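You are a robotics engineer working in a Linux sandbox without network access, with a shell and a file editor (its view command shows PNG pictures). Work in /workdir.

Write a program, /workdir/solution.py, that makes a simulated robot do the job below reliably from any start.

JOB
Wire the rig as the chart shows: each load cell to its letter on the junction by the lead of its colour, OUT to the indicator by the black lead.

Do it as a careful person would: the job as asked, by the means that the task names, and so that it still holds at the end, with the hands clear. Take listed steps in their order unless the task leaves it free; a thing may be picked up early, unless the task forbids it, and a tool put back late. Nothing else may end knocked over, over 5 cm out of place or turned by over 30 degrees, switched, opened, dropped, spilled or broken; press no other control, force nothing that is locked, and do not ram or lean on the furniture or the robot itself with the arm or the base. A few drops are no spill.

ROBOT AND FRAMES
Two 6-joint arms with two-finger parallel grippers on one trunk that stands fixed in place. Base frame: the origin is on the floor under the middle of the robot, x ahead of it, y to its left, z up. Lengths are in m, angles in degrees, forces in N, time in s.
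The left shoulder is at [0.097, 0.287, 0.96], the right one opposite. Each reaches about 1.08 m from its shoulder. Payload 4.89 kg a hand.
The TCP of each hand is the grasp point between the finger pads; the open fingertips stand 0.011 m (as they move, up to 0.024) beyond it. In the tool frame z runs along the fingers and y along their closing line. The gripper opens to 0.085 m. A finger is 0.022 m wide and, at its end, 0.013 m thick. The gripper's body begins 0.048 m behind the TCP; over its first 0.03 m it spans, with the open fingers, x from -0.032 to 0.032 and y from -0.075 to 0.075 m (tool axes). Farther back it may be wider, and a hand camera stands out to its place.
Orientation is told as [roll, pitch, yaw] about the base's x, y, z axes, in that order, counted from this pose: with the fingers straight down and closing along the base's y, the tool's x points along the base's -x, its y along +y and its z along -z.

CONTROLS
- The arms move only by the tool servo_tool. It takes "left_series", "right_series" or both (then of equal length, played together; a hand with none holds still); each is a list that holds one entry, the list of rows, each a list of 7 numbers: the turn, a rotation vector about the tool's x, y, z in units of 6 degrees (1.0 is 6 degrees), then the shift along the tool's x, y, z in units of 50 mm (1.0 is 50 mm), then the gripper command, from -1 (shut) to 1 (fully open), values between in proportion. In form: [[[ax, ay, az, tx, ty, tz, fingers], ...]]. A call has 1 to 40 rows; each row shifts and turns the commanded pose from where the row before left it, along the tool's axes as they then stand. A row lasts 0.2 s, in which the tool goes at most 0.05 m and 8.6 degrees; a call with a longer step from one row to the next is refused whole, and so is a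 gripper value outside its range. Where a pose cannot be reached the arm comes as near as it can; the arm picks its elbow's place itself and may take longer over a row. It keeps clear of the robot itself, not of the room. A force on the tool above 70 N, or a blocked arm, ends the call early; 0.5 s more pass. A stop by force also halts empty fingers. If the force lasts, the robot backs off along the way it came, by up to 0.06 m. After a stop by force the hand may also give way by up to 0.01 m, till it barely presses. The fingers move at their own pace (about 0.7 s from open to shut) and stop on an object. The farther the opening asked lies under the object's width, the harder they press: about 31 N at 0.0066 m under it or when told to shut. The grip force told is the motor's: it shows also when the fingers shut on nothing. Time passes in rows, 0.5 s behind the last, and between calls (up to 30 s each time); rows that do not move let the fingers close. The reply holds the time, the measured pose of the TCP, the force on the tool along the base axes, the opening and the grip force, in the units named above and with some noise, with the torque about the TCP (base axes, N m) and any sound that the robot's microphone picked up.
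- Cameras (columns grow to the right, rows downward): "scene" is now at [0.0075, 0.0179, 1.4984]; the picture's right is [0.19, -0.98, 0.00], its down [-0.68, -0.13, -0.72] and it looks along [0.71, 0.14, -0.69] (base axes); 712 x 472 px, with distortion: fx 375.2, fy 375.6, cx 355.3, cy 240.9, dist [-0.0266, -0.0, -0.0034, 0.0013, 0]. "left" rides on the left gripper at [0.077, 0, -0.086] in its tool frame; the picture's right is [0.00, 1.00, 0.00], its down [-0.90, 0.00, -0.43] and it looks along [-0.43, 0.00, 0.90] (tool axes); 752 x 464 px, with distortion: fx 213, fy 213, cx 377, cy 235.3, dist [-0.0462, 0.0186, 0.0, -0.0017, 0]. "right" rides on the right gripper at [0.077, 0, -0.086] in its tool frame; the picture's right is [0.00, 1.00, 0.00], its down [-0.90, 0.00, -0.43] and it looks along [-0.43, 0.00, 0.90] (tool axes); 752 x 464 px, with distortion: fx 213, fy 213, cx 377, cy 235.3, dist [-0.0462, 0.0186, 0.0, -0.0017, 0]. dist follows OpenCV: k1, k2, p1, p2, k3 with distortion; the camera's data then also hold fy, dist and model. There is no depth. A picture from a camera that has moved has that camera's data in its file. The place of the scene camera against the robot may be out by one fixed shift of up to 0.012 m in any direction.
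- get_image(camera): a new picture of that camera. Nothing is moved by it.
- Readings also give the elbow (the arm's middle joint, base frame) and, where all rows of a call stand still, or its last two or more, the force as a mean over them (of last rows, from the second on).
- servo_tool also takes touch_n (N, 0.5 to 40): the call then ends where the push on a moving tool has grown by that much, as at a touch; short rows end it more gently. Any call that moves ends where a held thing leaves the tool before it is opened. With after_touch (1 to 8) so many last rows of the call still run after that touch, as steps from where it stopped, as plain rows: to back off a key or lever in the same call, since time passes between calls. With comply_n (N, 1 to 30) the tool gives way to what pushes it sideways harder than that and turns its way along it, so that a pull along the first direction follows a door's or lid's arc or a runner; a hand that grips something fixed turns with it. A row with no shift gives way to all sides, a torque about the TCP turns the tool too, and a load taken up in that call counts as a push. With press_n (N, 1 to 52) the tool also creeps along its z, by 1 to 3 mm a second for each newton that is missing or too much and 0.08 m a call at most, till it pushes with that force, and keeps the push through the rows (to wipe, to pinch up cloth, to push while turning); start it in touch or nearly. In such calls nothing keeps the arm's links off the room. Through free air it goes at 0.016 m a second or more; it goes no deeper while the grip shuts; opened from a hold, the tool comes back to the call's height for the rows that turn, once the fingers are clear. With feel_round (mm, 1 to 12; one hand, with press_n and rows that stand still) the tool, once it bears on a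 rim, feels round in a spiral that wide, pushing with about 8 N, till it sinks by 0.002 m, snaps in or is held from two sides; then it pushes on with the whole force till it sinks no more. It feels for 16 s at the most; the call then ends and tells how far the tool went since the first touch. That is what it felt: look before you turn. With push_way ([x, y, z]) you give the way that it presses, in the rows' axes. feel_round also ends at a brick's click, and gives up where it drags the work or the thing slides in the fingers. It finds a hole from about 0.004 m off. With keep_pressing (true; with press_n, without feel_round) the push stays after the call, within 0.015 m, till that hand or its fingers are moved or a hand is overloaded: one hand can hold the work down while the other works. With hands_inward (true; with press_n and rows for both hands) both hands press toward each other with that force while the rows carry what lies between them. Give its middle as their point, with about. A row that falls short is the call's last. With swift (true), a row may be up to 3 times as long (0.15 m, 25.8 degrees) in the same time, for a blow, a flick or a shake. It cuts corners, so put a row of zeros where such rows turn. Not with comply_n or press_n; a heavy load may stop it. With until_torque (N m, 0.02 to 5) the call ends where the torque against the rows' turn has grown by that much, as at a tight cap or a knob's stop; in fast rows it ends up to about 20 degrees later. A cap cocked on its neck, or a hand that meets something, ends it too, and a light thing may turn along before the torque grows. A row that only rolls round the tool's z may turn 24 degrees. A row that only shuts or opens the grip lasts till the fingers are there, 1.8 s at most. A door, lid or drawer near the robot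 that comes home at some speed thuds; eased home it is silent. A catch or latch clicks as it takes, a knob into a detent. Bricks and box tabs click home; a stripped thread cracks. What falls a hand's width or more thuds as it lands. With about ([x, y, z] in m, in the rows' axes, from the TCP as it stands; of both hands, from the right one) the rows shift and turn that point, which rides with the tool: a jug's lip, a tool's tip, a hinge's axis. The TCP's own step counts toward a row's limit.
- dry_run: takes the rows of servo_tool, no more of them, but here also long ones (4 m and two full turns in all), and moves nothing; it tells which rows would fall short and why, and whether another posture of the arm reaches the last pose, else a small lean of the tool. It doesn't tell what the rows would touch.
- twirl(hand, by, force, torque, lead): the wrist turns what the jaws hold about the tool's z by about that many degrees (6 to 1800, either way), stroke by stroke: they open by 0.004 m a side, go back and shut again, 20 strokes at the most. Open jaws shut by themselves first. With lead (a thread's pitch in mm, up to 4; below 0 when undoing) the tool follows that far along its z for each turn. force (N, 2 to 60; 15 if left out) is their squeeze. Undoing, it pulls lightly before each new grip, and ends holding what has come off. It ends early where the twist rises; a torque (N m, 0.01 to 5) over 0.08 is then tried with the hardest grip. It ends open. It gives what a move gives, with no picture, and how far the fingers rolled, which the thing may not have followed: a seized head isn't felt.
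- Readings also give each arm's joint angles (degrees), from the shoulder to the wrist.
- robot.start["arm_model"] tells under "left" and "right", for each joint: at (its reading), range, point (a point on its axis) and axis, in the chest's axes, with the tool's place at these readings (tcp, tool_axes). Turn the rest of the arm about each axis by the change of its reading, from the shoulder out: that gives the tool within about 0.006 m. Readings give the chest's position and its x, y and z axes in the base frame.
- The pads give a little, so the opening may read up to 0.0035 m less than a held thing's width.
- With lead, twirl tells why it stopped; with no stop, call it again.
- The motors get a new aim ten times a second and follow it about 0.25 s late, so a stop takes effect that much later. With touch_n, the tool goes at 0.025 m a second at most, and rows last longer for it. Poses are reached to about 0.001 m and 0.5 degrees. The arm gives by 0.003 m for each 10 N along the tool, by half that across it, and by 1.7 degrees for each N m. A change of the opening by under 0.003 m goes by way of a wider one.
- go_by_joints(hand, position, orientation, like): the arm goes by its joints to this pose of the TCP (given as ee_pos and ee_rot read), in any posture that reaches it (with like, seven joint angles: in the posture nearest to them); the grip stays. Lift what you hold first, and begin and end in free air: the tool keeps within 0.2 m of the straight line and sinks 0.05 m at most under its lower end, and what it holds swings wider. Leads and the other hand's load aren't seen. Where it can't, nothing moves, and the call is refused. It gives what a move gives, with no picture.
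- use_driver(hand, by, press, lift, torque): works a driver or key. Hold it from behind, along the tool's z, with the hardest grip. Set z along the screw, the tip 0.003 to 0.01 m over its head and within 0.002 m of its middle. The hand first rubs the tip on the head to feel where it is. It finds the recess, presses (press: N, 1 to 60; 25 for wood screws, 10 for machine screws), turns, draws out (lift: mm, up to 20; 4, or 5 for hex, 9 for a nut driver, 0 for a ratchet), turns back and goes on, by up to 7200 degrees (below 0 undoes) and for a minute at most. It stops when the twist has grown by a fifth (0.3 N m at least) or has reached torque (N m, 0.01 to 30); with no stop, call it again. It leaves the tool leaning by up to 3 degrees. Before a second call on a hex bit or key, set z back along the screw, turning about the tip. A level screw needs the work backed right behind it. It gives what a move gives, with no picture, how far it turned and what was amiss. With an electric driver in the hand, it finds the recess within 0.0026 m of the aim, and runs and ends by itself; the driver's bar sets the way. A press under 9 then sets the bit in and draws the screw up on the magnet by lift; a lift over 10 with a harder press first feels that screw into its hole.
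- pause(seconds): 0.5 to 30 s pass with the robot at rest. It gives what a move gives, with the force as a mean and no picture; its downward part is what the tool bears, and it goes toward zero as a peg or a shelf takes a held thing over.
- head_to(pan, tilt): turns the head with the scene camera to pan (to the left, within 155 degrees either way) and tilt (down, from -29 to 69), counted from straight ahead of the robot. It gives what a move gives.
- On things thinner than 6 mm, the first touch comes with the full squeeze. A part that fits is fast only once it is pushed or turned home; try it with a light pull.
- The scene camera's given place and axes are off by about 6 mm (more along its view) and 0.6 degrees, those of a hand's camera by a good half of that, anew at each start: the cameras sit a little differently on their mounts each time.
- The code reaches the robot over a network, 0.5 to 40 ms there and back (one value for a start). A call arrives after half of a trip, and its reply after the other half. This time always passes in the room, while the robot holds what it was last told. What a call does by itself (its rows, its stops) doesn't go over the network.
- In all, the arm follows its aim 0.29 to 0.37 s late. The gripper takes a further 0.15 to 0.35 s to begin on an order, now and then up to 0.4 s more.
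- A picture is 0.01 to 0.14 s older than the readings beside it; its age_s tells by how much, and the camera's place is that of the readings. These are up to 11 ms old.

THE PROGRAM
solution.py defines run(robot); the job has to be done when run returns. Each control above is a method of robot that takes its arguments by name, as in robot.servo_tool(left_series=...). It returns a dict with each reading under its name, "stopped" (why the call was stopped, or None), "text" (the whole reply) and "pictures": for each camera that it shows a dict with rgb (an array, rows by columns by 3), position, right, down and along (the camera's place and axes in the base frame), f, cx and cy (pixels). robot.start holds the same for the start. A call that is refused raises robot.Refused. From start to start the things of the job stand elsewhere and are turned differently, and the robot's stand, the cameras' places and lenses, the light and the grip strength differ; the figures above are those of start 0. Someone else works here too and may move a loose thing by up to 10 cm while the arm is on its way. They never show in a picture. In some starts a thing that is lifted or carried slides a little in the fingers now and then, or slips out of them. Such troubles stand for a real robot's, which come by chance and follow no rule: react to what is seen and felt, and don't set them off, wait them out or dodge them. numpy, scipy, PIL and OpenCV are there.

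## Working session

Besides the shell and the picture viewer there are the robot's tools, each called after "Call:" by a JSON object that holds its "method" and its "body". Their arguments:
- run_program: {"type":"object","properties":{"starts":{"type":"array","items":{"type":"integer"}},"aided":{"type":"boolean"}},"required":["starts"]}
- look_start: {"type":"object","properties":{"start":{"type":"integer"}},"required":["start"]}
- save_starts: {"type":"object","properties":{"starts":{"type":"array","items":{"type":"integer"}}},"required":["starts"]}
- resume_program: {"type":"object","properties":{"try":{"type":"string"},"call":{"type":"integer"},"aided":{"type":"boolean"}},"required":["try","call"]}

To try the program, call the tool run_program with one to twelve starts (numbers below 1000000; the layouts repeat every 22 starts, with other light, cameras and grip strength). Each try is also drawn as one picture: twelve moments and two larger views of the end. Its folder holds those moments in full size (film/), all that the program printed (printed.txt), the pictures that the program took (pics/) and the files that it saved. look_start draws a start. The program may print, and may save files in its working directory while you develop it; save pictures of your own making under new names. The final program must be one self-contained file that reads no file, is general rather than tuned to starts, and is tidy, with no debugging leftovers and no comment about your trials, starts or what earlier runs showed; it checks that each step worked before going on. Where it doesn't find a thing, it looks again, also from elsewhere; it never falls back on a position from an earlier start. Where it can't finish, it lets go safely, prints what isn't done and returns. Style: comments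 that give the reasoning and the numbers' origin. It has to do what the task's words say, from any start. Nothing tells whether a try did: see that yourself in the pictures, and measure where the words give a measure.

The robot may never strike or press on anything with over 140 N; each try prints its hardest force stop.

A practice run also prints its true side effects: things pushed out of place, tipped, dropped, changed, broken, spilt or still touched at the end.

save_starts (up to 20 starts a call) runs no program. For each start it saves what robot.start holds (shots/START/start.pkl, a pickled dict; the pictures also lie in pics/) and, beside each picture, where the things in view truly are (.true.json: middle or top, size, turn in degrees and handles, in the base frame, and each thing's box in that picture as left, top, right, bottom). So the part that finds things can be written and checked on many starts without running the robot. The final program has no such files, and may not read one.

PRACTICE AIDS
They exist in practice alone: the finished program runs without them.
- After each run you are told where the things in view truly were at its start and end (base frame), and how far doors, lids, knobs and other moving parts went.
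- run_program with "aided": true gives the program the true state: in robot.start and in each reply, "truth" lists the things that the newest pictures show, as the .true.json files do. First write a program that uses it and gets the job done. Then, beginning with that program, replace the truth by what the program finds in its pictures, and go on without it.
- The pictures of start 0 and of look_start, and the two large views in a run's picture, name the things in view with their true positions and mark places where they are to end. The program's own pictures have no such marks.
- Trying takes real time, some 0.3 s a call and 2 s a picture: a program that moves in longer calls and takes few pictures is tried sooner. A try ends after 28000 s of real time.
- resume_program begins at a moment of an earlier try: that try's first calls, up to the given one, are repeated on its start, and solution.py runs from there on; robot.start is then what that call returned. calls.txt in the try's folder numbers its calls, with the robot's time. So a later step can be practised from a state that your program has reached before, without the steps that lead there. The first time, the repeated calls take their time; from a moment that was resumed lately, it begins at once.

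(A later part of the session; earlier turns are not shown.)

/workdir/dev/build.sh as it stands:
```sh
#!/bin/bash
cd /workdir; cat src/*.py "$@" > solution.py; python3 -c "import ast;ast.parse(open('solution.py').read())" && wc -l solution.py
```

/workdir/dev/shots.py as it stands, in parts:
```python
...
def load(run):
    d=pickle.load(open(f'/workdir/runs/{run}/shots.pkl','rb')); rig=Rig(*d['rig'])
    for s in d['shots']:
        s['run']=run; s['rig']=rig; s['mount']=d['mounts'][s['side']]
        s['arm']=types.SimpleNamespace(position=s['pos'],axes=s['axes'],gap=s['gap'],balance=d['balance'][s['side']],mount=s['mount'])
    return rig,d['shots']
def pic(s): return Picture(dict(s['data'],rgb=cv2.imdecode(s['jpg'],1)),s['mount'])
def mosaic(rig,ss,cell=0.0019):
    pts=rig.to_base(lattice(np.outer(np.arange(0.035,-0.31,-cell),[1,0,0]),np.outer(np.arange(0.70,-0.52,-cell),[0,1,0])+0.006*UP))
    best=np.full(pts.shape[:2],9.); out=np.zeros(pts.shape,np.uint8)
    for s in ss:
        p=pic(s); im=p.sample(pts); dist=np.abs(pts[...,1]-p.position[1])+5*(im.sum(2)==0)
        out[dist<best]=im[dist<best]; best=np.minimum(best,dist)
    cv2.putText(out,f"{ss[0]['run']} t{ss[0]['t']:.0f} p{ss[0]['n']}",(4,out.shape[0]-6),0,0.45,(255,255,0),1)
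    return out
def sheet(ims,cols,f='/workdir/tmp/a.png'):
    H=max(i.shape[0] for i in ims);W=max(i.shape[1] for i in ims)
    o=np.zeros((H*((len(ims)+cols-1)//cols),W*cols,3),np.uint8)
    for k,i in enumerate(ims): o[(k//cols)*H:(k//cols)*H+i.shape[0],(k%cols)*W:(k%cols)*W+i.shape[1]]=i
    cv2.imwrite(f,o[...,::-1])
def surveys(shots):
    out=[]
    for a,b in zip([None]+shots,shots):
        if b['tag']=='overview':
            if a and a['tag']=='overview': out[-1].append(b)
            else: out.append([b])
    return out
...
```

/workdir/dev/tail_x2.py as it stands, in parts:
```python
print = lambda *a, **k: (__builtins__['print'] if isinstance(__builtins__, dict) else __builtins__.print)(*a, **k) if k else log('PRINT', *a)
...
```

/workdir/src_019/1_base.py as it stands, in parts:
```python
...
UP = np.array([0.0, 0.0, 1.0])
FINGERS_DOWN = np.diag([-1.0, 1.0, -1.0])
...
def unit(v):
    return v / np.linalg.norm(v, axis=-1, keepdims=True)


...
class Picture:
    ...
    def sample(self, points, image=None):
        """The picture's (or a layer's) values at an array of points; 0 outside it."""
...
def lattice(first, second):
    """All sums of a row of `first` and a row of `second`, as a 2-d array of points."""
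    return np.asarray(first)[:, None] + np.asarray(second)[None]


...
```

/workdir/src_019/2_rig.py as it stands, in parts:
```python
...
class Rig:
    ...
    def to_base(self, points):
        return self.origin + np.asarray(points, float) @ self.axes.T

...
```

```bash
cd /workdir && cat > dev/tail_noise.py <<'P'
def run(robot):
    import pickle
    r = robot.start; p0 = np.array(r['left_ee_pos']); rot0 = np.array(r['left_ee_rot']); cmd = p0.copy(); out = []
    rng = np.random.default_rng(1)
    for name, d, n, opt in [('long', 0.12, 4, {}), ('2cm', 0.02, 4, {}), ('4mm', 0.004, 2, {}), ('2cmT', 0.02, 5, dict(touch_n=8)), ('zero', 0, 1, {}), ('mix', 0, 0, {})]:
        E = []; R = []
        for i in range(24 if name != 'zero' else 8):
            if name == 'mix': d, n = (0.12, 4) if i % 3 == 0 else (0.015, 4)
            v = unit(rng.normal(size=3) - 12 * (cmd - p0)) * d
            row = [0, 0, 0, *(v @ FINGERS_DOWN / n / 0.05).tolist(), 1]
            r = robot.servo_tool(left_series=[[row] * n], **opt); cmd = cmd + v
            E.append((np.array(r['left_ee_pos']) - cmd) * 1e3); R.append(r['left_ee_rot'])
        E = np.array(E); D = np.diff(E, axis=0)
        print(name, 'mean', E.mean(0).round(1), 'sd', E.std(0).round(2), 'sd diff', D.std(0).round(2), 'rot sd', np.std(R, 0).round(2))
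        if name == 'mix': print(np.linalg.norm(E, axis=1).round(1), np.linalg.norm(D, axis=1).round(1))
P
dev/build.sh dev/tail_noise.py
```

```text
1194 solution.py
```

Call:
{"method": "run_program", "body": {"starts": [146]}}

```text
start 146: the program ran to its end; ended at 182 s after 128 calls; force stops 0; side effects: none; picture: runs/020_start146/film.png
truly, at the start (base frame, m): red lead middle [0.713, 0.271, 0.743]; red plug middle [0.667, 0.391, 0.748], turned 10.0 degrees; red plug middle [0.718, 0.4, 0.748], turned 10.0 degrees; black lead middle [0.87, 0.383, 0.743]; black plug middle [0.833, 0.48, 0.748], turned 36.0 degrees; black plug middle [0.875, 0.511, 0.748], turned 35.0 degrees; yellow lead middle [0.665, -0.038, 0.743]; yellow plug middle [0.695, 0.102, 0.748], turned -36.0 degrees; yellow plug middle [0.738, 0.071, 0.748], turned -36.0 degrees; green lead middle [0.797, -0.036, 0.743]; green plug middle [0.788, 0.097, 0.748], turned 172.0 degrees; green plug middle [0.839, 0.091, 0.748], turned -7.0 degrees
truly, at the end (base frame, m): red lead middle [0.713, 0.271, 0.743]; red plug middle [0.667, 0.391, 0.748], turned 10.0 degrees; red plug middle [0.718, 0.4, 0.748], turned 10.0 degrees; black lead middle [0.87, 0.383, 0.743]; black plug middle [0.833, 0.48, 0.748], turned 36.0 degrees; black plug middle [0.875, 0.511, 0.748], turned 35.0 degrees; yellow lead middle [0.665, -0.038, 0.743]; yellow plug middle [0.695, 0.102, 0.748], turned -36.0 degrees; yellow plug middle [0.738, 0.071, 0.748], turned -36.0 degrees; green lead middle [0.797, -0.036, 0.743]; green plug middle [0.788, 0.097, 0.748], turned 172.0 degrees; green plug middle [0.839, 0.091, 0.748], turned -7.0 degrees
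long mean [ 0.6 -0.6 -0.1] sd [1.42 1.09 1.69] sd diff [1.59 1.49 2.01] rot sd [0.07 0.09 0.  ]
2cm mean [-0.1 -0.6 -1.2] sd [0.56 0.6  0.82] sd diff [0.76 0.74 0.95] rot sd [0. 0. 0.]
4mm mean [-0.7 -0.8 -1.4] sd [0.65 0.57 0.59] sd diff [0.66 0.69 0.57] rot sd [0. 0. 0.]
2cmT mean [-1.3 -1.2 -1.3] sd [0.64 0.57 0.61] sd diff [0.71 0.61 0.79] rot sd [0. 0. 0.]
zero mean [-0.9 -1.6 -1.2] sd [0.   0.05 0.  ] sd diff [0.   0.06 0.  ] rot sd [0. 0. 0.]
mix mean [-1.3 -1.  -1.5] sd [0.66 0.8  1.12] sd diff [0.95 0.99 1.41] rot sd [0.05 0.05 0.  ]
[3.9 3.5 3.2 1.9 2.  2.5 3.  1.4 2.1 1.8 2.2 2.  4.5 3.1 2.2 4.2 1.5 1.8
 3.1 1.8 2.  3.1 2.3 2.5] [2.1 1.5 1.3 0.4 0.5 3.2 3.4 1.2 2.4 2.9 1.1 2.5 2.1 1.1 2.  2.8 1.1 2.1
 1.4 0.5 2.4 1.6 1.3]
```

```bash
cd /workdir && for n in 160 164; do grep -v " miss " runs/019_start$n/log.txt | grep -B12 "XX" | cut -c1-150 | grep -v "^--" | sed -E 's/ +/ /g; s/the force on the tool.*; the//'; done; grep -v " miss " runs/019_start144/log.txt | grep -B4 "pop" | cut -c1-170; python3 dev/shots.py 019_start160:2,3,4,5 019_start164:3,4,5 019_start144:3,4
```

```text
 288.9 c148 p32 pick -> grip(-3.9,19.4 l10) gap 15.9 at [-140. -136. 67.]
 298.4 c153 p33 ! servo_tool snap row 11 (left hand):  [-1.6, 0.6, 0.8]
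 298.4 c153 p33 plug_in -> slid 0.0 gap 15.9 at [-22. -99. 59.]
 313.8 c167 p37 survey -> g[-78,-272,8 h52 r0 s0.59] g[-66,-290,8 h10 r-0 s0.54] r[-107,629,8 h80 r-0 s0.80] r[-155,247,8 h274 r-0 s0.70] b[-75,240,
 313.8 c167 p37 >> begin G(g[-78,-272,8 h52 r0 s0.59] left grip(0.0,18.7 l10) c1.39 land20) 1
 320.8 c170 p38 close_look -> g[-78,-270,8 h47 r0 s0.75] 
 333.4 c178 p38 pick -> grip(0.0,18.7 l10) gap 15.2 at [ -99. -293. 70.]
 333.4 c178 p38 lay [-0.12 -0.22] [-0.11 0.08]
 372.0 c189 p39 ! servo_tool None row 10 (left hand):  [0.3, 1.2, 1.6]
 376.7 c192 p39 ! servo_tool None row 10 (left hand):  [-2.7, -0.2, 0.1]
 382.0 c195 p39 ! servo_tool None row 11 (left hand):  [-1.4, 2.0, -1.5]
 389.2 c200 p39 lay_down -> slid 1.3
 389.2 c200 p39 XX begin the plug did not go in gap 15.2 at [-104. 39. 27.]
 285.6 c156 p33 ! servo_tool snap row 12 (left hand):  [-2.1, 0.8, 1.2]
 285.6 c156 p33 plug_in -> slid -2.7 gap 15.2 at [-22. -99. 60.]
 300.1 c170 p37 seat 0 1.5
 300.1 c170 p37 survey -> g[-63,-233,8 h7 r-0 s0.69] g[-47,-255,8 h344 r-0 s0.65] r[-106,632,8 h75 r-0 s0.81] r[-166,258,8 h268 r0 s0.67] b[-105,512
 300.1 c170 p37 >> begin G(g[-47,-255,8 h344 r-0 s0.65] left grip(0.0,18.7 l10) c1.32 land12) 1
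 308.2 c173 p38 close_look -> g[-47,-255,8 h345 r-0 s0.75] 
 318.4 c180 p38 pick -> grip(0.0,18.7 l10) gap 16.0 at [ -78. -246. 70.]
 318.4 c180 p38 lay [-0.12 -0.22] [-0.11 0.08]
 356.6 c191 p39 ! servo_tool None row 13 (left hand):  [-2.1, 0.2, 1.3]
 362.2 c194 p39 ! servo_tool None row 14 (left hand):  [-0.3, -0.1, -3.4]
 367.5 c197 p39 ! servo_tool None row 12 (left hand):  [-2.9, -0.3, 1.1]
 374.2 c202 p39 lay_down -> slid -9.5
 374.2 c202 p39 XX begin the plug did not go in gap 16.0 at [-103. 19. 27.]
 254.6 c128 p27 plug_in ->  slid -0.2 gap 15.8 at [-22. 170.  59.]
 272.5 c142 p31 survey ->  y[-166,-220,8 h276 r0 s0.64] g[-149,-250,8 h29 r0 s0.62] g[-81,-362,8 h316 r0 s0.57] r[-109,630,8 h89 r-0 s0.82] r[-168,241,8 h282 r-0 s0.69] b
 272.5 c142 p31 >> begin G(y[-15,170,40 h0 r0 s1.00] left grip(-3.9,14.7 l10) c0.25 land0) 0
 276.9 c143 p31 close_look -> y[-15,170,40 h0 r0 s1.00] 
 283.3 c147 p31    ! servo_tool pop  [0.1, 0.1, 0.5]
```

View /workdir/tmp/a.png

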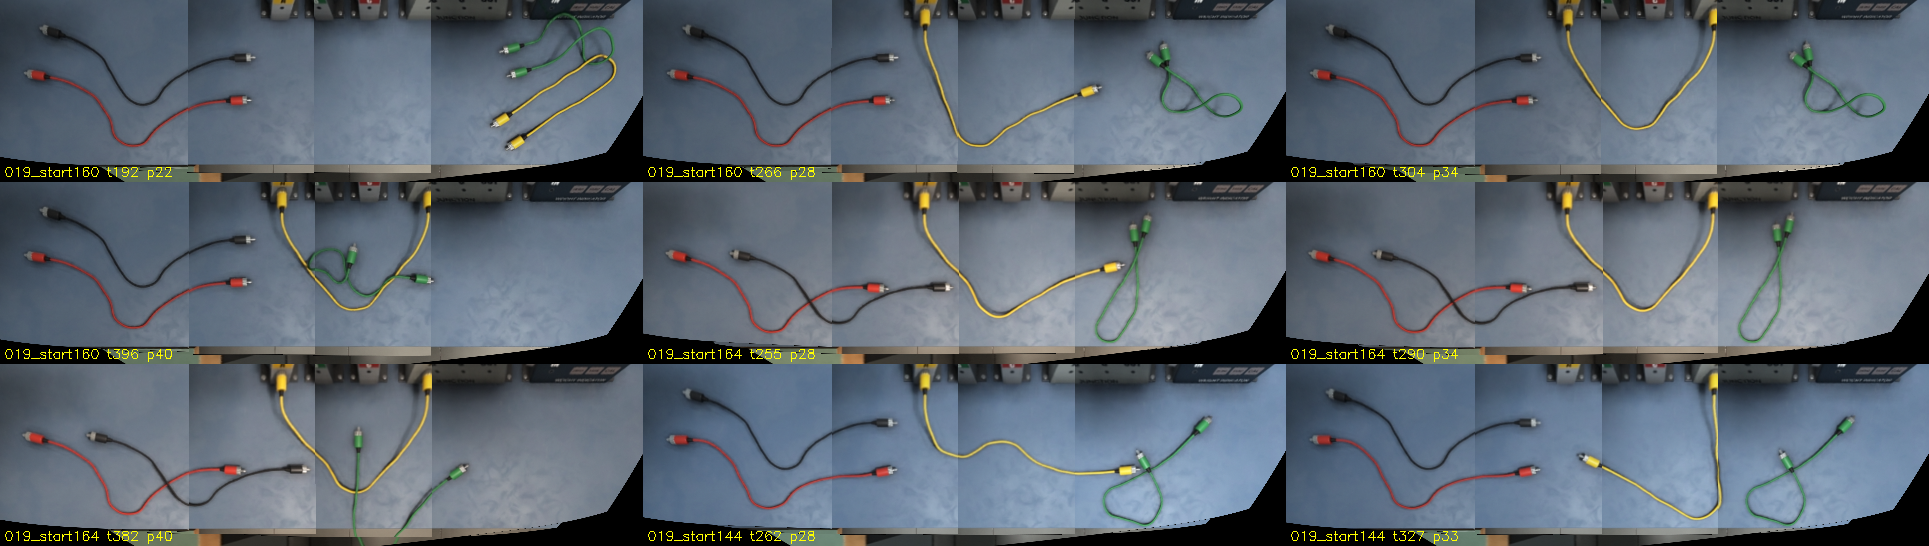

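```bash
cd /workdir && python3 - <<'P'
import sys; sys.path.insert(0,'/workdir/dev')
from shots import *
ims=[]
for run in ('019_start154','019_start160','019_start164','019_start144','017_start147','017_start148','019_start151','017_start152','019_start153'):
    rig,shots=load(run); S=surveys(shots); row=[]
    for i,cell,x0,x1,y0,y1 in ((2,0.0007,0.0,-0.28,-0.16,-0.52),):
        s=min(S[i],key=lambda s:s['pos'][1])
        pts=rig.to_base(lattice(np.outer(np.arange(x0,x1,-cell),[1,0,0]),np.outer(np.arange(y0,y1,-cell),[0,1,0])+0.004*UP))
        im=pic(s).sample(pts); cv2.putText(im,f"L{int(run[9:])%22}",(4,20),0,0.7,(255,255,255),2)
        small=mosaic(rig,S[3],0.0022)[:,350:]; im[-small.shape[0]:,:small.shape[1]]=small
        ims.append(im)
sheet(ims,3)
P
```

```text
(no output)
```

View /workdir/tmp/a.png

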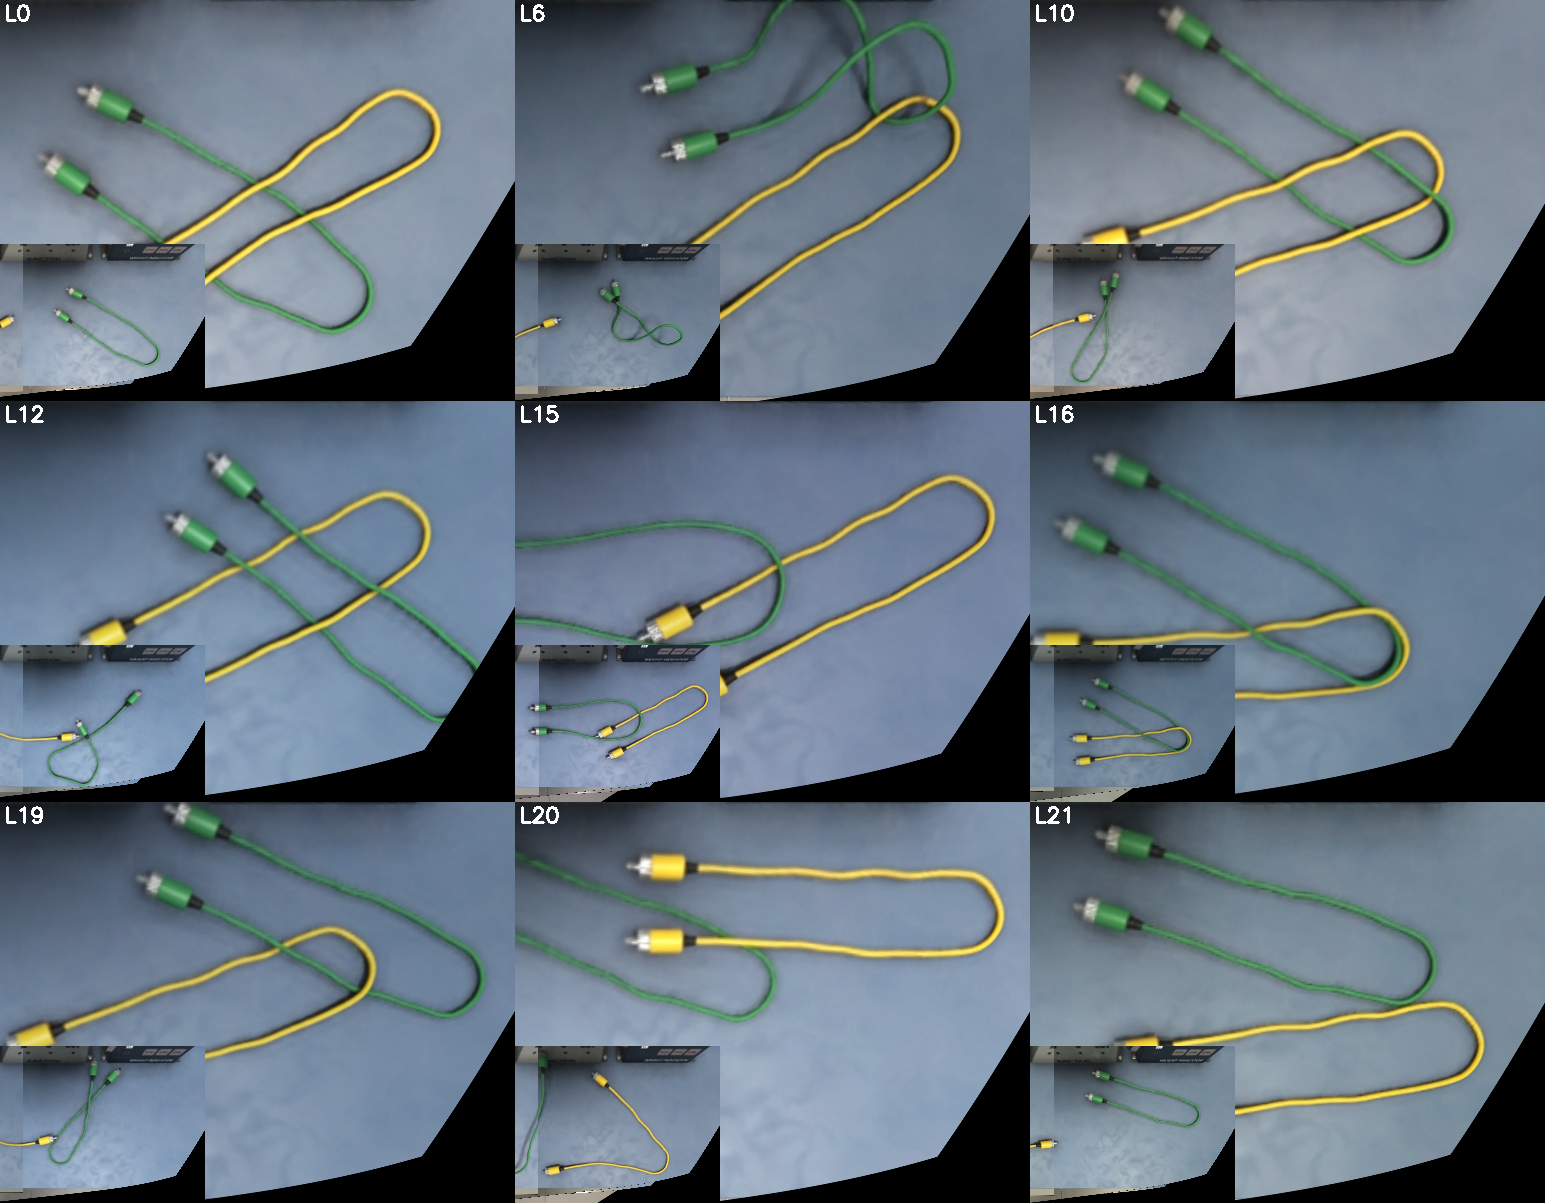

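```bash
cd /workdir && cat dev/build.sh && wc -l src/* && cat src/5_job.py
```

```text
#!/bin/bash
cd /workdir; cat src/*.py "$@" > solution.py; python3 -c "import ast;ast.parse(open('solution.py').read())" && wc -l solution.py
  195 src/1_base.py
  174 src/2_rig.py
  190 src/3_see.py
  133 src/4_grasp.py
  487 src/5_job.py
 1179 total
# --------------------------------------------------------------------- the job
# Hand poses (point, heading, lean, roll) from which each camera sees several sockets.
SOCKET_VIEWS = {
    "left": [([-0.11, -0.03, 0.14], 0, 45, 0), ([-0.09, 0.03, 0.13], -35, 35, 0), ([-0.10, 0.04, 0.12], 0, 8, 0),
             ([-0.09, -0.10, 0.13], 35, 35, 0), ([-0.09, -0.15, 0.13], 0, 35, -30), ([-0.09, -0.25, 0.12], 0, 35, 30)],
    "right": [([-0.10, -0.28, 0.13], 0, 45, 0), ([-0.09, -0.30, 0.13], 35, 35, 0),
              ([-0.10, -0.22, 0.13], 10, 35, -30), ([-0.11, -0.32, 0.14], 15, 15, 0)]}
MOST_STEPS = 45                # nine steps do the job if nothing goes wrong
LEAST_HOLD = 0.011             # fingers closer than this hold a boot (8 mm) or less, not a plug
ASIDE_Y = 0.30                 # from here on to the left, no cable of a wired cell comes
JUNCTION_Y = -0.06             # about where the cells end and the junction begins
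EDGE_X = -0.26                 # the bench's front edge is 1 cm beyond this
TRAVEL_Z = 0.12                # TCP height at which the hand's wide parts pass over the whole rig


class Job:
    def __init__(self, robot):
        self.robot = robot
        readings = dict(robot.start)
        self.arms = self.left, self.right = [Arm(robot, side, readings) for side in ("left", "right")]
        self.rig = None
        self.wanted = {}       # socket: colour of the lead that belongs in it
        self.filled = set()    # sockets whose plug is home
        self.entered = set()   # sockets that a plug has been pushed at
        self.active = None     # the arm that is not parked
        self.views, self.plugs = [], []
        self.spots = [[] for _ in COLOURS]     # where each lead's second plug has been laid
        self.tried = []        # (kind of step, its plug), to try something else after a failure

    # ---- getting about
    def park(self, arm):
        """Out to its own side, where it hides nothing from the head and leaves the other arm room."""
        position = arm.base + [0.45, 0.22 * np.sign(arm.base[1]), 0.1]
        arm.move((arm.position + UP * max(position[2] - 0.1 - arm.position[2], 0), arm.axes), (position, tool_axes(0)))
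        self.active = None

    def travel(self, arm, pose, *further, **options):
        """Up to the travel height, over, and down to the pose; the other arm is parked first."""
        if self.active not in (None, arm):
            self.park(self.active)
        self.active = arm
        level = self.rig.origin[2] + TRAVEL_Z
        over = [(position + UP * (level - position[2]), axes)
                for position, axes in ((arm.position, arm.axes), pose) if position[2] < level - 0.005]
        return arm.move(*over, pose, *further, **options)

    def carry(self, arm, *poses, **options):
        if arm.move(*poses, **options) or arm.read("finger_gap") < LEAST_HOLD:
            raise Setback("the plug slipped out or was held back")

    def let_go(self, arm):
        """Opens just enough to free a plug and draws back, so as not to sweep its neighbours."""
        if arm.gap == 0:
            arm.set_gap(min(max(arm.read("finger_gap") + 0.011, PICK_GAP), FULL_GAP))
        if self.rig.to_rig(arm.position)[2] < 0.08:
            arm.move(backed((arm.position, arm.axes), 0.06), step=0.03)

    def bring_down(self, arm):
        """After a setback, a plug still held above the sockets' height is taken down, not dropped."""
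        x, y, z = self.rig.to_rig(arm.position)
        if arm.gap == 0 and arm.read("finger_gap") > LEAST_HOLD and z > 0.065:
            heading = arm.angles(arm.position, arm.axes)[2]
            self.come_down(arm, (self.rig.to_base([np.clip(x, -0.2, -0.09), y, 0.032]), tool_axes(heading)))

    # ---- finding the rig
    def head_pictures(self):
        for head in (None, (15, 45), (35, 45), (-10, 45), (15, 35)):
            if head:
                self.left.note(self.robot.head_to(pan=head[0], tilt=head[1]))
            yield Picture(self.robot.get_image(camera="scene")["pictures"]["scene"])

    def find_rig(self):
        """Finds the sockets, and which colour belongs in each."""
        for arm in self.arms:
            self.park(arm)
        for picture in self.head_pictures():
            self.rig = spot_rig(picture)
            cells = self.rig and self.measure_rig()
            if cells:
                break
        else:
            raise Trouble("the rig was not found")
        charts = (read_chart(view, self.rig) for view in itertools.chain([picture], self.head_pictures()))
        letters = next(filter(None, charts), None)
        if not letters:
            print("The chart can't be read; the cells are taken to stand in the order of their letters.")
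        self.wanted = dict(enumerate(cells + (letters or cells) + (BLACK, BLACK)))

    def measure_rig(self):
        """Measures the roughly known rig with both hands' cameras; returns the cells' colours, or None."""
        views = []
        for arm in self.arms:
            for point, *angles in SOCKET_VIEWS[arm.side]:
                self.travel(arm, self.rig.pose(point, *angles), gap=FULL_GAP)
                views.append((arm, arm.look()))
                if len(views) == 1:
                    self.rig = match_row(views[0][1], self.rig)
                    if not self.rig:
                        self.park(arm)
                        return None
        self.park(self.active)
        self.rig, good_views, miss = calibrate(views, self.rig)
        if good_views < 2 or miss > 0.4:
            return None
        pictures = {arm: Picture(picture.data, arm.mount) for arm, picture in views[::-1]}
        for arm in self.arms:
            arm.balance = colour_balance(pictures[arm], self.rig)
        return read_tags(pictures[self.left], self.rig, self.left.balance)

    # ---- finding plugs
    def free(self, colour):
        return [socket for socket, wanted in self.wanted.items() if wanted == colour and socket not in self.filled]

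    def overview(self, arm, x, y, roll=0.0, lean=0.0):
        """A map of the bench from the rig to its front edge, 0.28 m each way from `y`."""
        self.travel(arm, self.rig.pose([x, y, 0.22], 0, lean, roll), gap=FULL_GAP)
        return TopView(arm.look(), self.rig, arm, [-0.14, y], np.array([0.18, 0.28]), 0.001)

    def seat(self, socket, views):
        """How far (m) the right plug stands out of this socket, or None if it isn't there."""
        shifts = [ring_shift(view.picture, view.balance, self.wanted[socket],
                             self.rig.to_base([-RING_FRONT, SOCKET_Y[socket], SOCKET_Z]), self.rig.axes[:, 0], 0.003)
                  for view in views if abs(view.camera[1] - SOCKET_Y[socket]) < 0.25]
        return min((-shift for shift in shifts if shift is not None and shift > -0.011), default=None)

    def survey(self, wide=False):
        """Looks over the bench: which plugs are home, and where the others lie."""
        stops = [(self.left, -0.11, 0.47, -8, 8), (self.left, -0.085, 0.2), (self.left, -0.085, 0.0),
                 (self.left, -0.085, -0.22, 15)]
        if wide:
            stops = [(self.left, -0.15, -0.1), (self.left, -0.15, 0.1), (self.left, -0.15, 0.35), *stops,
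                     (self.right, -0.1, -0.42)]
        elif self.rig.to_rig(self.left.position)[1] < 0:
            stops.reverse()
        self.views = [self.overview(*stop) for stop in stops]
        plugs = []
        for socket, colour in self.wanted.items():
            out = self.seat(socket, self.views)
            if socket in self.filled and (out is None or out > 0.003):
                # A cable may just hide it: look from one side before calling it out.
                out = self.seat(socket, [self.overview(self.left, -0.12, max(SOCKET_Y[socket] + 0.08, -0.2), 12)])
                if out is None or out > 0.003:
                    self.filled.remove(socket)
            if socket in self.entered - self.filled and out is not None:
                plugs.append(self.plug_at(socket, out))
        colours = [colour for colour in range(len(COLOURS)) if self.free(colour)]
        # Plugs in their sockets stand 3 cm higher than lying ones, and so seem to lie inside the rig.
        plugs += [plug for view in self.views for plug in find_plugs(view, colours)
                  if plug.score > 0.28 and plug.centre[0] < -0.005 and view.covers(plug.centre)]
        self.plugs = [[plug for plug in distinct(plugs) if plug.colour == colour][:len(self.free(colour))]
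                      for colour in range(len(COLOURS))]

    def plug_at(self, socket, out=0.0):
        return Plug(self.wanted[socket], np.array([-RING_FRONT - out, SOCKET_Y[socket], SOCKET_Z, 0, 0]), 1.0)

    def close_look(self, grasp):
        """Looks at the plug from just above it, since it may have been moved; returns it as it lies now."""
        arm, plug = grasp.arm, grasp.plug
        position, axes = grasp.pose
        # Shifted toward the pin, so that the fingers hide none of the plug.
        poses = [(position + 0.085 * UP + s * self.rig.axes @ direction(plug.pose[3]), axes) for s in (0.025, 0.01, 0)]
        pose = next((p for p in poses if arm.reaches(*p) and clearance(self.rig, self.filled, p, PICK_GAP) > 0.008),
                    backed(grasp.pose, 0.08))
        self.travel(arm, pose, gap=PICK_GAP)
        if plug.view is None:
            return plug
        view = TopView(arm.look(), self.rig, arm, plug.centre, np.array([0.085, 0.085]), 0.0005)
        for seen in find_plugs(view, [plug.colour]):
            if seen.score > 0.28 and np.linalg.norm(seen.centre - plug.centre) < 0.012:
                return seen
        raise Setback("the plug is no longer there")

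    # ---- choosing
    def way(self, plug, socket, arms):
        """The best grasp by which one of the arms can bring this plug home to this socket, or None."""
        others = {k for k in self.filled if np.linalg.norm(self.plug_at(k).centre - plug.centre) > 0.01}
        for arm in arms:
            for grasp in grasps(self.rig, others, arm, plug):
                if entry_roll(self.rig, others, arm, grasp.grip, socket) is not None:
                    return grasp
        return None

    def crowding(self, colour):
        """A measure of how much of other leads lies round a place, from 0 to 1; what is nearer counts for more."""
        things = [view.things_but(colour) * (view.points[..., 0] > EDGE_X) for view in self.views]
        rings = np.arange(0.002, 0.07, 0.002)[:, None, None] * direction(np.arange(0, 360, 6.0))

        def at(spot):
            i = np.argmin([abs(view.camera[1] - spot[1]) for view in self.views])
            return self.views[i].at(spot + rings, things[i]).mean()
        return at

    def clear_spots(self, colour, near, distance):
        """Places for a plug, with their cost: bare, midway between rig and edge, and about so far from `near`."""
        crowding, anchor = self.crowding(colour), self.anchor(colour)
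        spots = [np.array([x, y, PLUG_RADIUS]) for x in np.arange(-0.18, -0.09, 0.02) for y in np.arange(-0.44, 0.45, 0.02)]
        if anchor is not None:
            spots = [s for s in spots if np.linalg.norm(s - self.plug_at(anchor).centre) < LEAD_LENGTH[colour] - 0.13]
        return sorted(((12 * crowding(s) + 4 * abs(s[0] + 0.12) + 5 * abs(np.linalg.norm((s - near)[:2]) - distance), s)
                       for s in spots), key=lambda item: item[0])

    def anchor(self, colour):
        return next((socket for socket in self.filled if self.wanted[socket] == colour), None)

    def steps(self, colour):
        """What can be done for this lead: (cost, kind, plug, arguments)."""
        plugs, free, anchor = self.plugs[colour], self.free(colour), self.anchor(colour)
        for plug in plugs + ([] if anchor is None else [self.plug_at(anchor)]):
            if anchor is not None and plug in plugs:
                kind, socket, cost = self.finish, free[0], 0.0
            elif anchor is not None:
                # Laying the lead anew is gentler than shoving other cables off its loose plug.
                kind, socket, cost = self.begin, anchor, 0.9
            else:
                kind, socket, cost = self.begin, free[0], float(plug.centre[1] < ASIDE_Y)
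            grasp = self.way(plug, socket, self.arms)
            if grasp:
                yield cost + grasp.cost + 0.3 * (grasp.arm is self.right), kind, plug, (grasp, socket)
        for plug, arm in itertools.product(plugs, self.arms):
            holds = list(pinches(self.rig, self.filled, arm, plug)) if plug.view else []
            if holds:
                yield 4, self.fetch, plug, (arm, *holds[2 * self.tries(self.fetch, plug) % len(holds)], plug)

    def lies_within(self, colour, right, left):
        """Whether the lead is loose, with its plugs between these y."""
        places = [plug.centre[1] for plug in self.plugs[colour]]
        return self.anchor(colour) is None and bool(places) and right < min(places) and max(places) < left

    def aside_steps(self, colour):
        """Steps that clear a lead away from before the cells, where other cables would come to cover it."""
        if self.lies_within(colour, JUNCTION_Y, ASIDE_Y):
            socket = self.free(colour)[0]
            for plug in self.plugs[colour]:
                grasp = self.way(plug, socket, [self.left])
                if grasp:
                    # By its front plug, if that can be had: set_aside counts on the way its kink then falls.
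                    yield grasp.cost + 12 * plug.centre[0], self.set_aside, plug, (grasp, socket)

    def tries(self, kind, plug):
        return sum((kind, plug.colour) == (old_kind, old.colour) and np.linalg.norm(plug.centre - old.centre) < 0.02
                   for old_kind, old in self.tried)

    def leads_to_do(self):
        """The cells' leads from A to C, then the black one.

        But a lead once begun is finished first, and next comes one whose plugs lie
        in front of junction A, where another cable would come to cover them.
        """
        colours = [self.wanted[socket] for socket in (0, 1, 2, OUT)]
        return sorted(filter(self.free, colours), key=lambda colour: (
            colour == BLACK, self.anchor(colour) is None, not self.lies_within(colour, SOCKET_Y[3] - 0.06, JUNCTION_Y)))

    def choose(self):
        """The next step, as (kind, plug, arguments), or None; what has failed before counts as worse."""
        leads = self.leads_to_do()
        to_clear = leads[1:] if leads and self.anchor(leads[0]) is None else []
        for group in [*map(self.aside_steps, to_clear), *map(self.steps, leads)]:
            options = [(cost + 1.6 * self.tries(kind, plug), kind, plug, arguments)
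                       for cost, kind, plug, arguments in group
                       if self.tries(kind, plug) < (2 if kind == self.set_aside else 5)]
            if options:
                return min(options, key=lambda option: option[0])[1:]
        return None

    # ---- handling plugs
    def come_down(self, arm, pose):
        """The last 2 cm go gently, in case a finger lands on something."""
        arm.move(backed(pose, 0.05), backed(pose, 0.02), step=0.03)
        for _ in range(2):
            if arm.move(pose, step=0.004, touch_n=8) or np.linalg.norm(pose[0] - arm.position) < 0.002:
                break
        return np.linalg.norm(pose[0] - arm.position)

    def pick(self, grasp, socket):
        """Takes the plug up and returns its Grip."""
        arm = grasp.arm
        grasp = self.way(self.close_look(grasp), socket, [arm])
        if not grasp:
            raise Setback("the plug can't be taken as it lies")
        position, axes = grasp.pose
        if grasp.landing.any():
            self.come_down(arm, (position + grasp.landing + 0.001 * UP, axes))
            arm.move((position + 0.001 * UP, axes), step=0.004, touch_n=12)
            arm.move(grasp.pose, touch_n=8)
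        else:
            self.come_down(arm, grasp.pose)
        if np.linalg.norm(position - arm.position) > 0.0035:
            raise Setback("something is in the fingers' way")
        arm.set_gap(0)
        if abs(arm.read("finger_gap") - PLUG_GAP) > 0.002:
            raise Setback("the fingers did not close on the plug alone")
        # Backward first, which draws the pin out of a socket or from under a cable.
        in_socket = grasp.plug.view is None
        back = position - 0.022 * self.rig.axes @ direction(grasp.plug.pose[3]) + 0.004 * UP * (not in_socket)
        if not in_socket and not (grasp.landing.any() and clearance(self.rig, self.filled, (back, axes), PLUG_GAP) > 0.003):
            back = position
        self.carry(arm, (back, axes), step=0.006)
        self.carry(arm, backed((back, axes), 0.04), step=0.015)
        return grasp.grip

    def plug_in(self, arm, grip, socket):
        """Brings the held plug to the socket and pushes it in till it snaps home."""
        roll = entry_roll(self.rig, self.filled, arm, grip, socket)
        colour = self.wanted[socket]
        self.entered.add(socket)

        def before(distance, higher=0.0):
            return grip.pose(self.rig, [-distance - PIN_TIP, SOCKET_Y[socket], SOCKET_Z + higher], roll=roll)
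        level = self.rig.origin[2] + TRAVEL_Z
        rise = [(arm.position + UP * (level - arm.position[2]), arm.axes)] if arm.position[2] < level else []
        self.carry(arm, *rise, before(0.05, 0.055), before(0.03), before(0.02), step=0.025)
        centre = arm.position + arm.axes @ grip.middle
        slid = ring_shift(arm.look(), arm.balance, colour, centre, self.rig.axes[:, 0], 0.014)
        if slid is not None:
            for higher in (0.0, -0.0035, 0.0035) if slid > 0 else (0.0, 0.0035, -0.0035):
                self.carry(arm, before(0.004 + max(slid, 0), higher), step=0.006)
                arm.heard = ""
                # The pin goes in 10 mm with about 9 N; the arm gives by 3 mm meanwhile.
                arm.move(before(-0.016 + min(slid, 0), higher), step=0.002, touch_n=18)
                if "snap" in arm.heard:
                    self.filled.add(socket)
                    return
                self.carry(arm, before(0.008 + max(slid, 0), higher), step=0.006)
            self.carry(arm, before(0.03), step=0.015)
        self.lay_down(arm, grip, socket)
        raise Setback("the plug did not go in")

    def lay_down(self, arm, grip, socket):
        """Puts the held plug on a bare spot near its socket, to take it again from there."""
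        for _, spot in self.clear_spots(self.wanted[socket], self.plug_at(socket).centre, 0.1):
            pose = grip.pose(self.rig, spot)
            if arm.reaches(*pose) and arm.reaches(*backed(pose, 0.1)):
                self.carry(arm, backed(pose, 0.06), step=0.02)
                self.come_down(arm, pose)
                return

    def aloft(self, grip, point, height, heading):
        """The hand with a plug so high over a point.

        High up the pin points up and to the rig: the cable hangs clear of the hand, and the arm reaches farthest.
        """
        share = ramp(height, 0.18, 0.4)
        return grip.pose(self.rig, [*point[:2], height], heading * (1 - share), 50 * share)

    def hoist(self, arm, grip, colour, heading):
        """Lifts the held lead right off the bench; dragged, it would rake up the other leads."""
        y = self.rig.to_rig(arm.position)[1]
        # A lead that was set aside is first drawn to the left, out from under the wired cables.
        y = 0.5 if y > ASIDE_Y else max(y, -0.33)
        self.carry(arm, backed((arm.position, arm.axes), 0.03), step=0.015)
        for place in ([-0.14, y], [-0.14, y - 0.3 * np.sign(y)]):
            low, high = (self.aloft(grip, place, height, heading) for height in (0.18, LEAD_LENGTH[colour] + 0.09))
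            if arm.reaches(*low) and arm.reaches(*high):
                self.carry(arm, low, step=0.015)
                # A lead weighs well under 1 N: if it pulls, it is caught, and is tried from another side.
                caught = arm.move(high, step=0.015, touch_n=6)
                self.carry(arm, low if caught else high, step=0.015)
                if not caught:
                    return
        raise Setback("the lead is caught")

    def laying_path(self, arm, grip, colour, spot, end, heading):
        """Poses that stand a hoisted lead's other plug on `spot` and lay the cable out toward `end`, or None."""
        length = LEAD_LENGTH[colour]
        # The hanging plug passes 6 cm over the bench, touches down, and is tipped over by the cable.
        points = [(spot, length + 0.09), (spot, length + 0.01), (0.65 * spot + 0.35 * end, length - 0.06),
                  (0.25 * spot + 0.75 * end, 0.6 * length), (end, 0.16)]
        path = [self.aloft(grip, point, height, heading) for point, height in points]
        return path if all(arm.reaches(*pose) for pose in path) else None

    def set_aside(self, grasp, socket):
        """Lays a lead out to the left, as far as there is room and reach, with the held plug as a handle."""
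        arm, colour = grasp.arm, grasp.plug.colour
        grip, crowding = self.pick(grasp, socket), self.crowding(colour)
        # The lead keeps the bend that it was stored with, as a kink 0.12 m deep toward the bench's edge.
        shares = np.linspace(0, 1, 11)
        kink = np.outer(0.12 * (1 - np.abs(2 * shares - 1)) ** 1.5, [-1, 0, 0])
        lanes = []
        # The hanging plug may land 0.1 m off, so no lane is nearer to the edge than these.
        for x, y in itertools.product((-0.03, -0.07, -0.11), np.arange(0.33, 0.64, 0.03)):
            end = np.array([x, y, PLUG_RADIUS])
            spot = end + [-0.03, 0.02 - LEAD_LENGTH[colour], 0]
            lane = spot + np.outer(shares, end - spot) + kink
            lanes.append((12 * (crowding(end) + max(map(crowding, lane))) + 4 * x - 2 * y, spot, end))
        for _, spot, end in sorted(lanes, key=lambda lane: lane[0]):
            path = self.laying_path(arm, grip, colour, spot, end, 90)
            # It must still be within reach if it rolls or is nudged by a few cm.
            if path and arm.reaches(*backed(grip.pose(self.rig, end + [0.02, 0.02, 0], 70), 0.08)):
                self.hoist(arm, grip, colour, 90)
                self.carry(arm, *path, step=0.015)
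                self.come_down(arm, grip.pose(self.rig, end, 90))
                return
        raise Setback("there is no lane for it")

    def begin(self, grasp, socket):
        """Lifts a lead by one plug, loose or seated, lays the other on a bare spot, and plugs the first in."""
        arm, colour = grasp.arm, grasp.plug.colour
        self.filled.discard(socket)
        grip = self.pick(grasp, socket)
        plans = []
        for k, second in itertools.permutations(self.free(colour)):
            if entry_roll(self.rig, self.filled, arm, grip, k) is not None:
                # 0.18 m of the lead go into its bend out of the socket; more slack would shove the laid plug away.
                for cost, spot in self.clear_spots(colour, self.plug_at(k).centre, LEAD_LENGTH[colour] - 0.18):
                    # Carried back across its own cable, the second plug would twist it into a loop.
                    cost += 0.6 * ((spot[1] - SOCKET_Y[k]) * (SOCKET_Y[second] - SOCKET_Y[k]) < 0)
                    # A spot that was used for this lead before has not served.
                    cost += 0.5 * sum(np.linalg.norm(spot - old) < 0.05 for old in self.spots[colour])
                    plans.append((cost, spot, k))
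        for _, spot, k in sorted(plans, key=lambda plan: plan[0]):
            path = self.laying_path(arm, grip, colour, spot, np.array([-0.11, SOCKET_Y[k], 0]), 0)
            if path:
                self.spots[colour].append(spot)
                self.hoist(arm, grip, colour, 0)
                self.carry(arm, *path, step=0.015)
                socket = k
                break
        self.plug_in(arm, grip, socket)

    def finish(self, grasp, socket):
        self.plug_in(grasp.arm, self.pick(grasp, socket), socket)

    def fetch(self, arm, pose, gap, plug):
        """Moves a plug that can't be taken as it lies to a bare spot where it can."""
        free, heading = self.free(plug.colour), plug.pose[3]
        for (_, spot), swing in itertools.product(self.clear_spots(plug.colour, plug.centre, 0.08)[:25],
                                                  (0, -40, -80)):
            swing *= np.sign(wrap(heading))
            spin = turn("z", swing)
            goal = self.rig.to_base(spot) + spin @ (pose[0] - self.rig.to_base(plug.centre)), spin @ pose[1]
            moved = Plug(plug.colour, np.array([*spot, heading + swing, 0]))
            if (abs(wrap(heading + swing)) < 125 and arm.reaches(*goal)
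                    and clearance(self.rig, self.filled, goal, PINCH_GAP) > 0.005
                    and all(self.way(moved, socket, self.arms) for socket in free)):
                break
        else:
            raise Setback("there is no room for the plug")
        self.travel(arm, backed(pose, 0.08), gap=gap)
        if self.come_down(arm, pose) > 0.008:
            raise Setback("something is in the fingers' way")
        arm.set_gap(0)
        # Straight out from the rig first, under the plugs and cables that stand out of it.
        out = arm.position + 0.004 * UP - max(plug.centre[0] + 0.07, 0) * self.rig.axes[:, 0]
        self.carry(arm, (out, pose[1]), (goal[0] + 0.008 * UP, goal[1]), step=0.01)
        arm.move(goal, step=0.004, touch_n=6)

    def wire(self):
        self.find_rig()
        for _ in range(MOST_STEPS):
            self.survey()
            leads = self.leads_to_do()
            if not leads:
                return
            step = self.plugs[leads[0]] and self.choose()
            if not step:
                self.survey(wide=True)
                step = self.choose()
            if not step:
                raise Trouble("no loose plug can be taken")
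            kind, plug, arguments = step
            self.tried.append((kind, plug))
            try:
                kind(*arguments)
            except Setback as setback:
                print(f"The {COLOURS[plug.colour]} lead: {setback}; looking again.")
                self.bring_down(self.active)
            self.let_go(self.active)
        raise Trouble("too many steps failed")

    def stand_clear(self):
        if self.active:
            self.bring_down(self.active)
            self.let_go(self.active)
            self.park(self.active)


def run(robot):
    job = Job(robot)
    try:
        job.wire()
        print("All eight plugs are seen to be home.")
    except (Trouble, robot.Refused) as trouble:
        print(f"Not finished: {trouble}.")
        for socket in sorted(set(job.wanted) - job.filled):
            print(f"The {COLOURS[job.wanted[socket]]} lead is not in {SOCKET_NAMES[socket]}.")
    finally:
        job.stand_clear()
```

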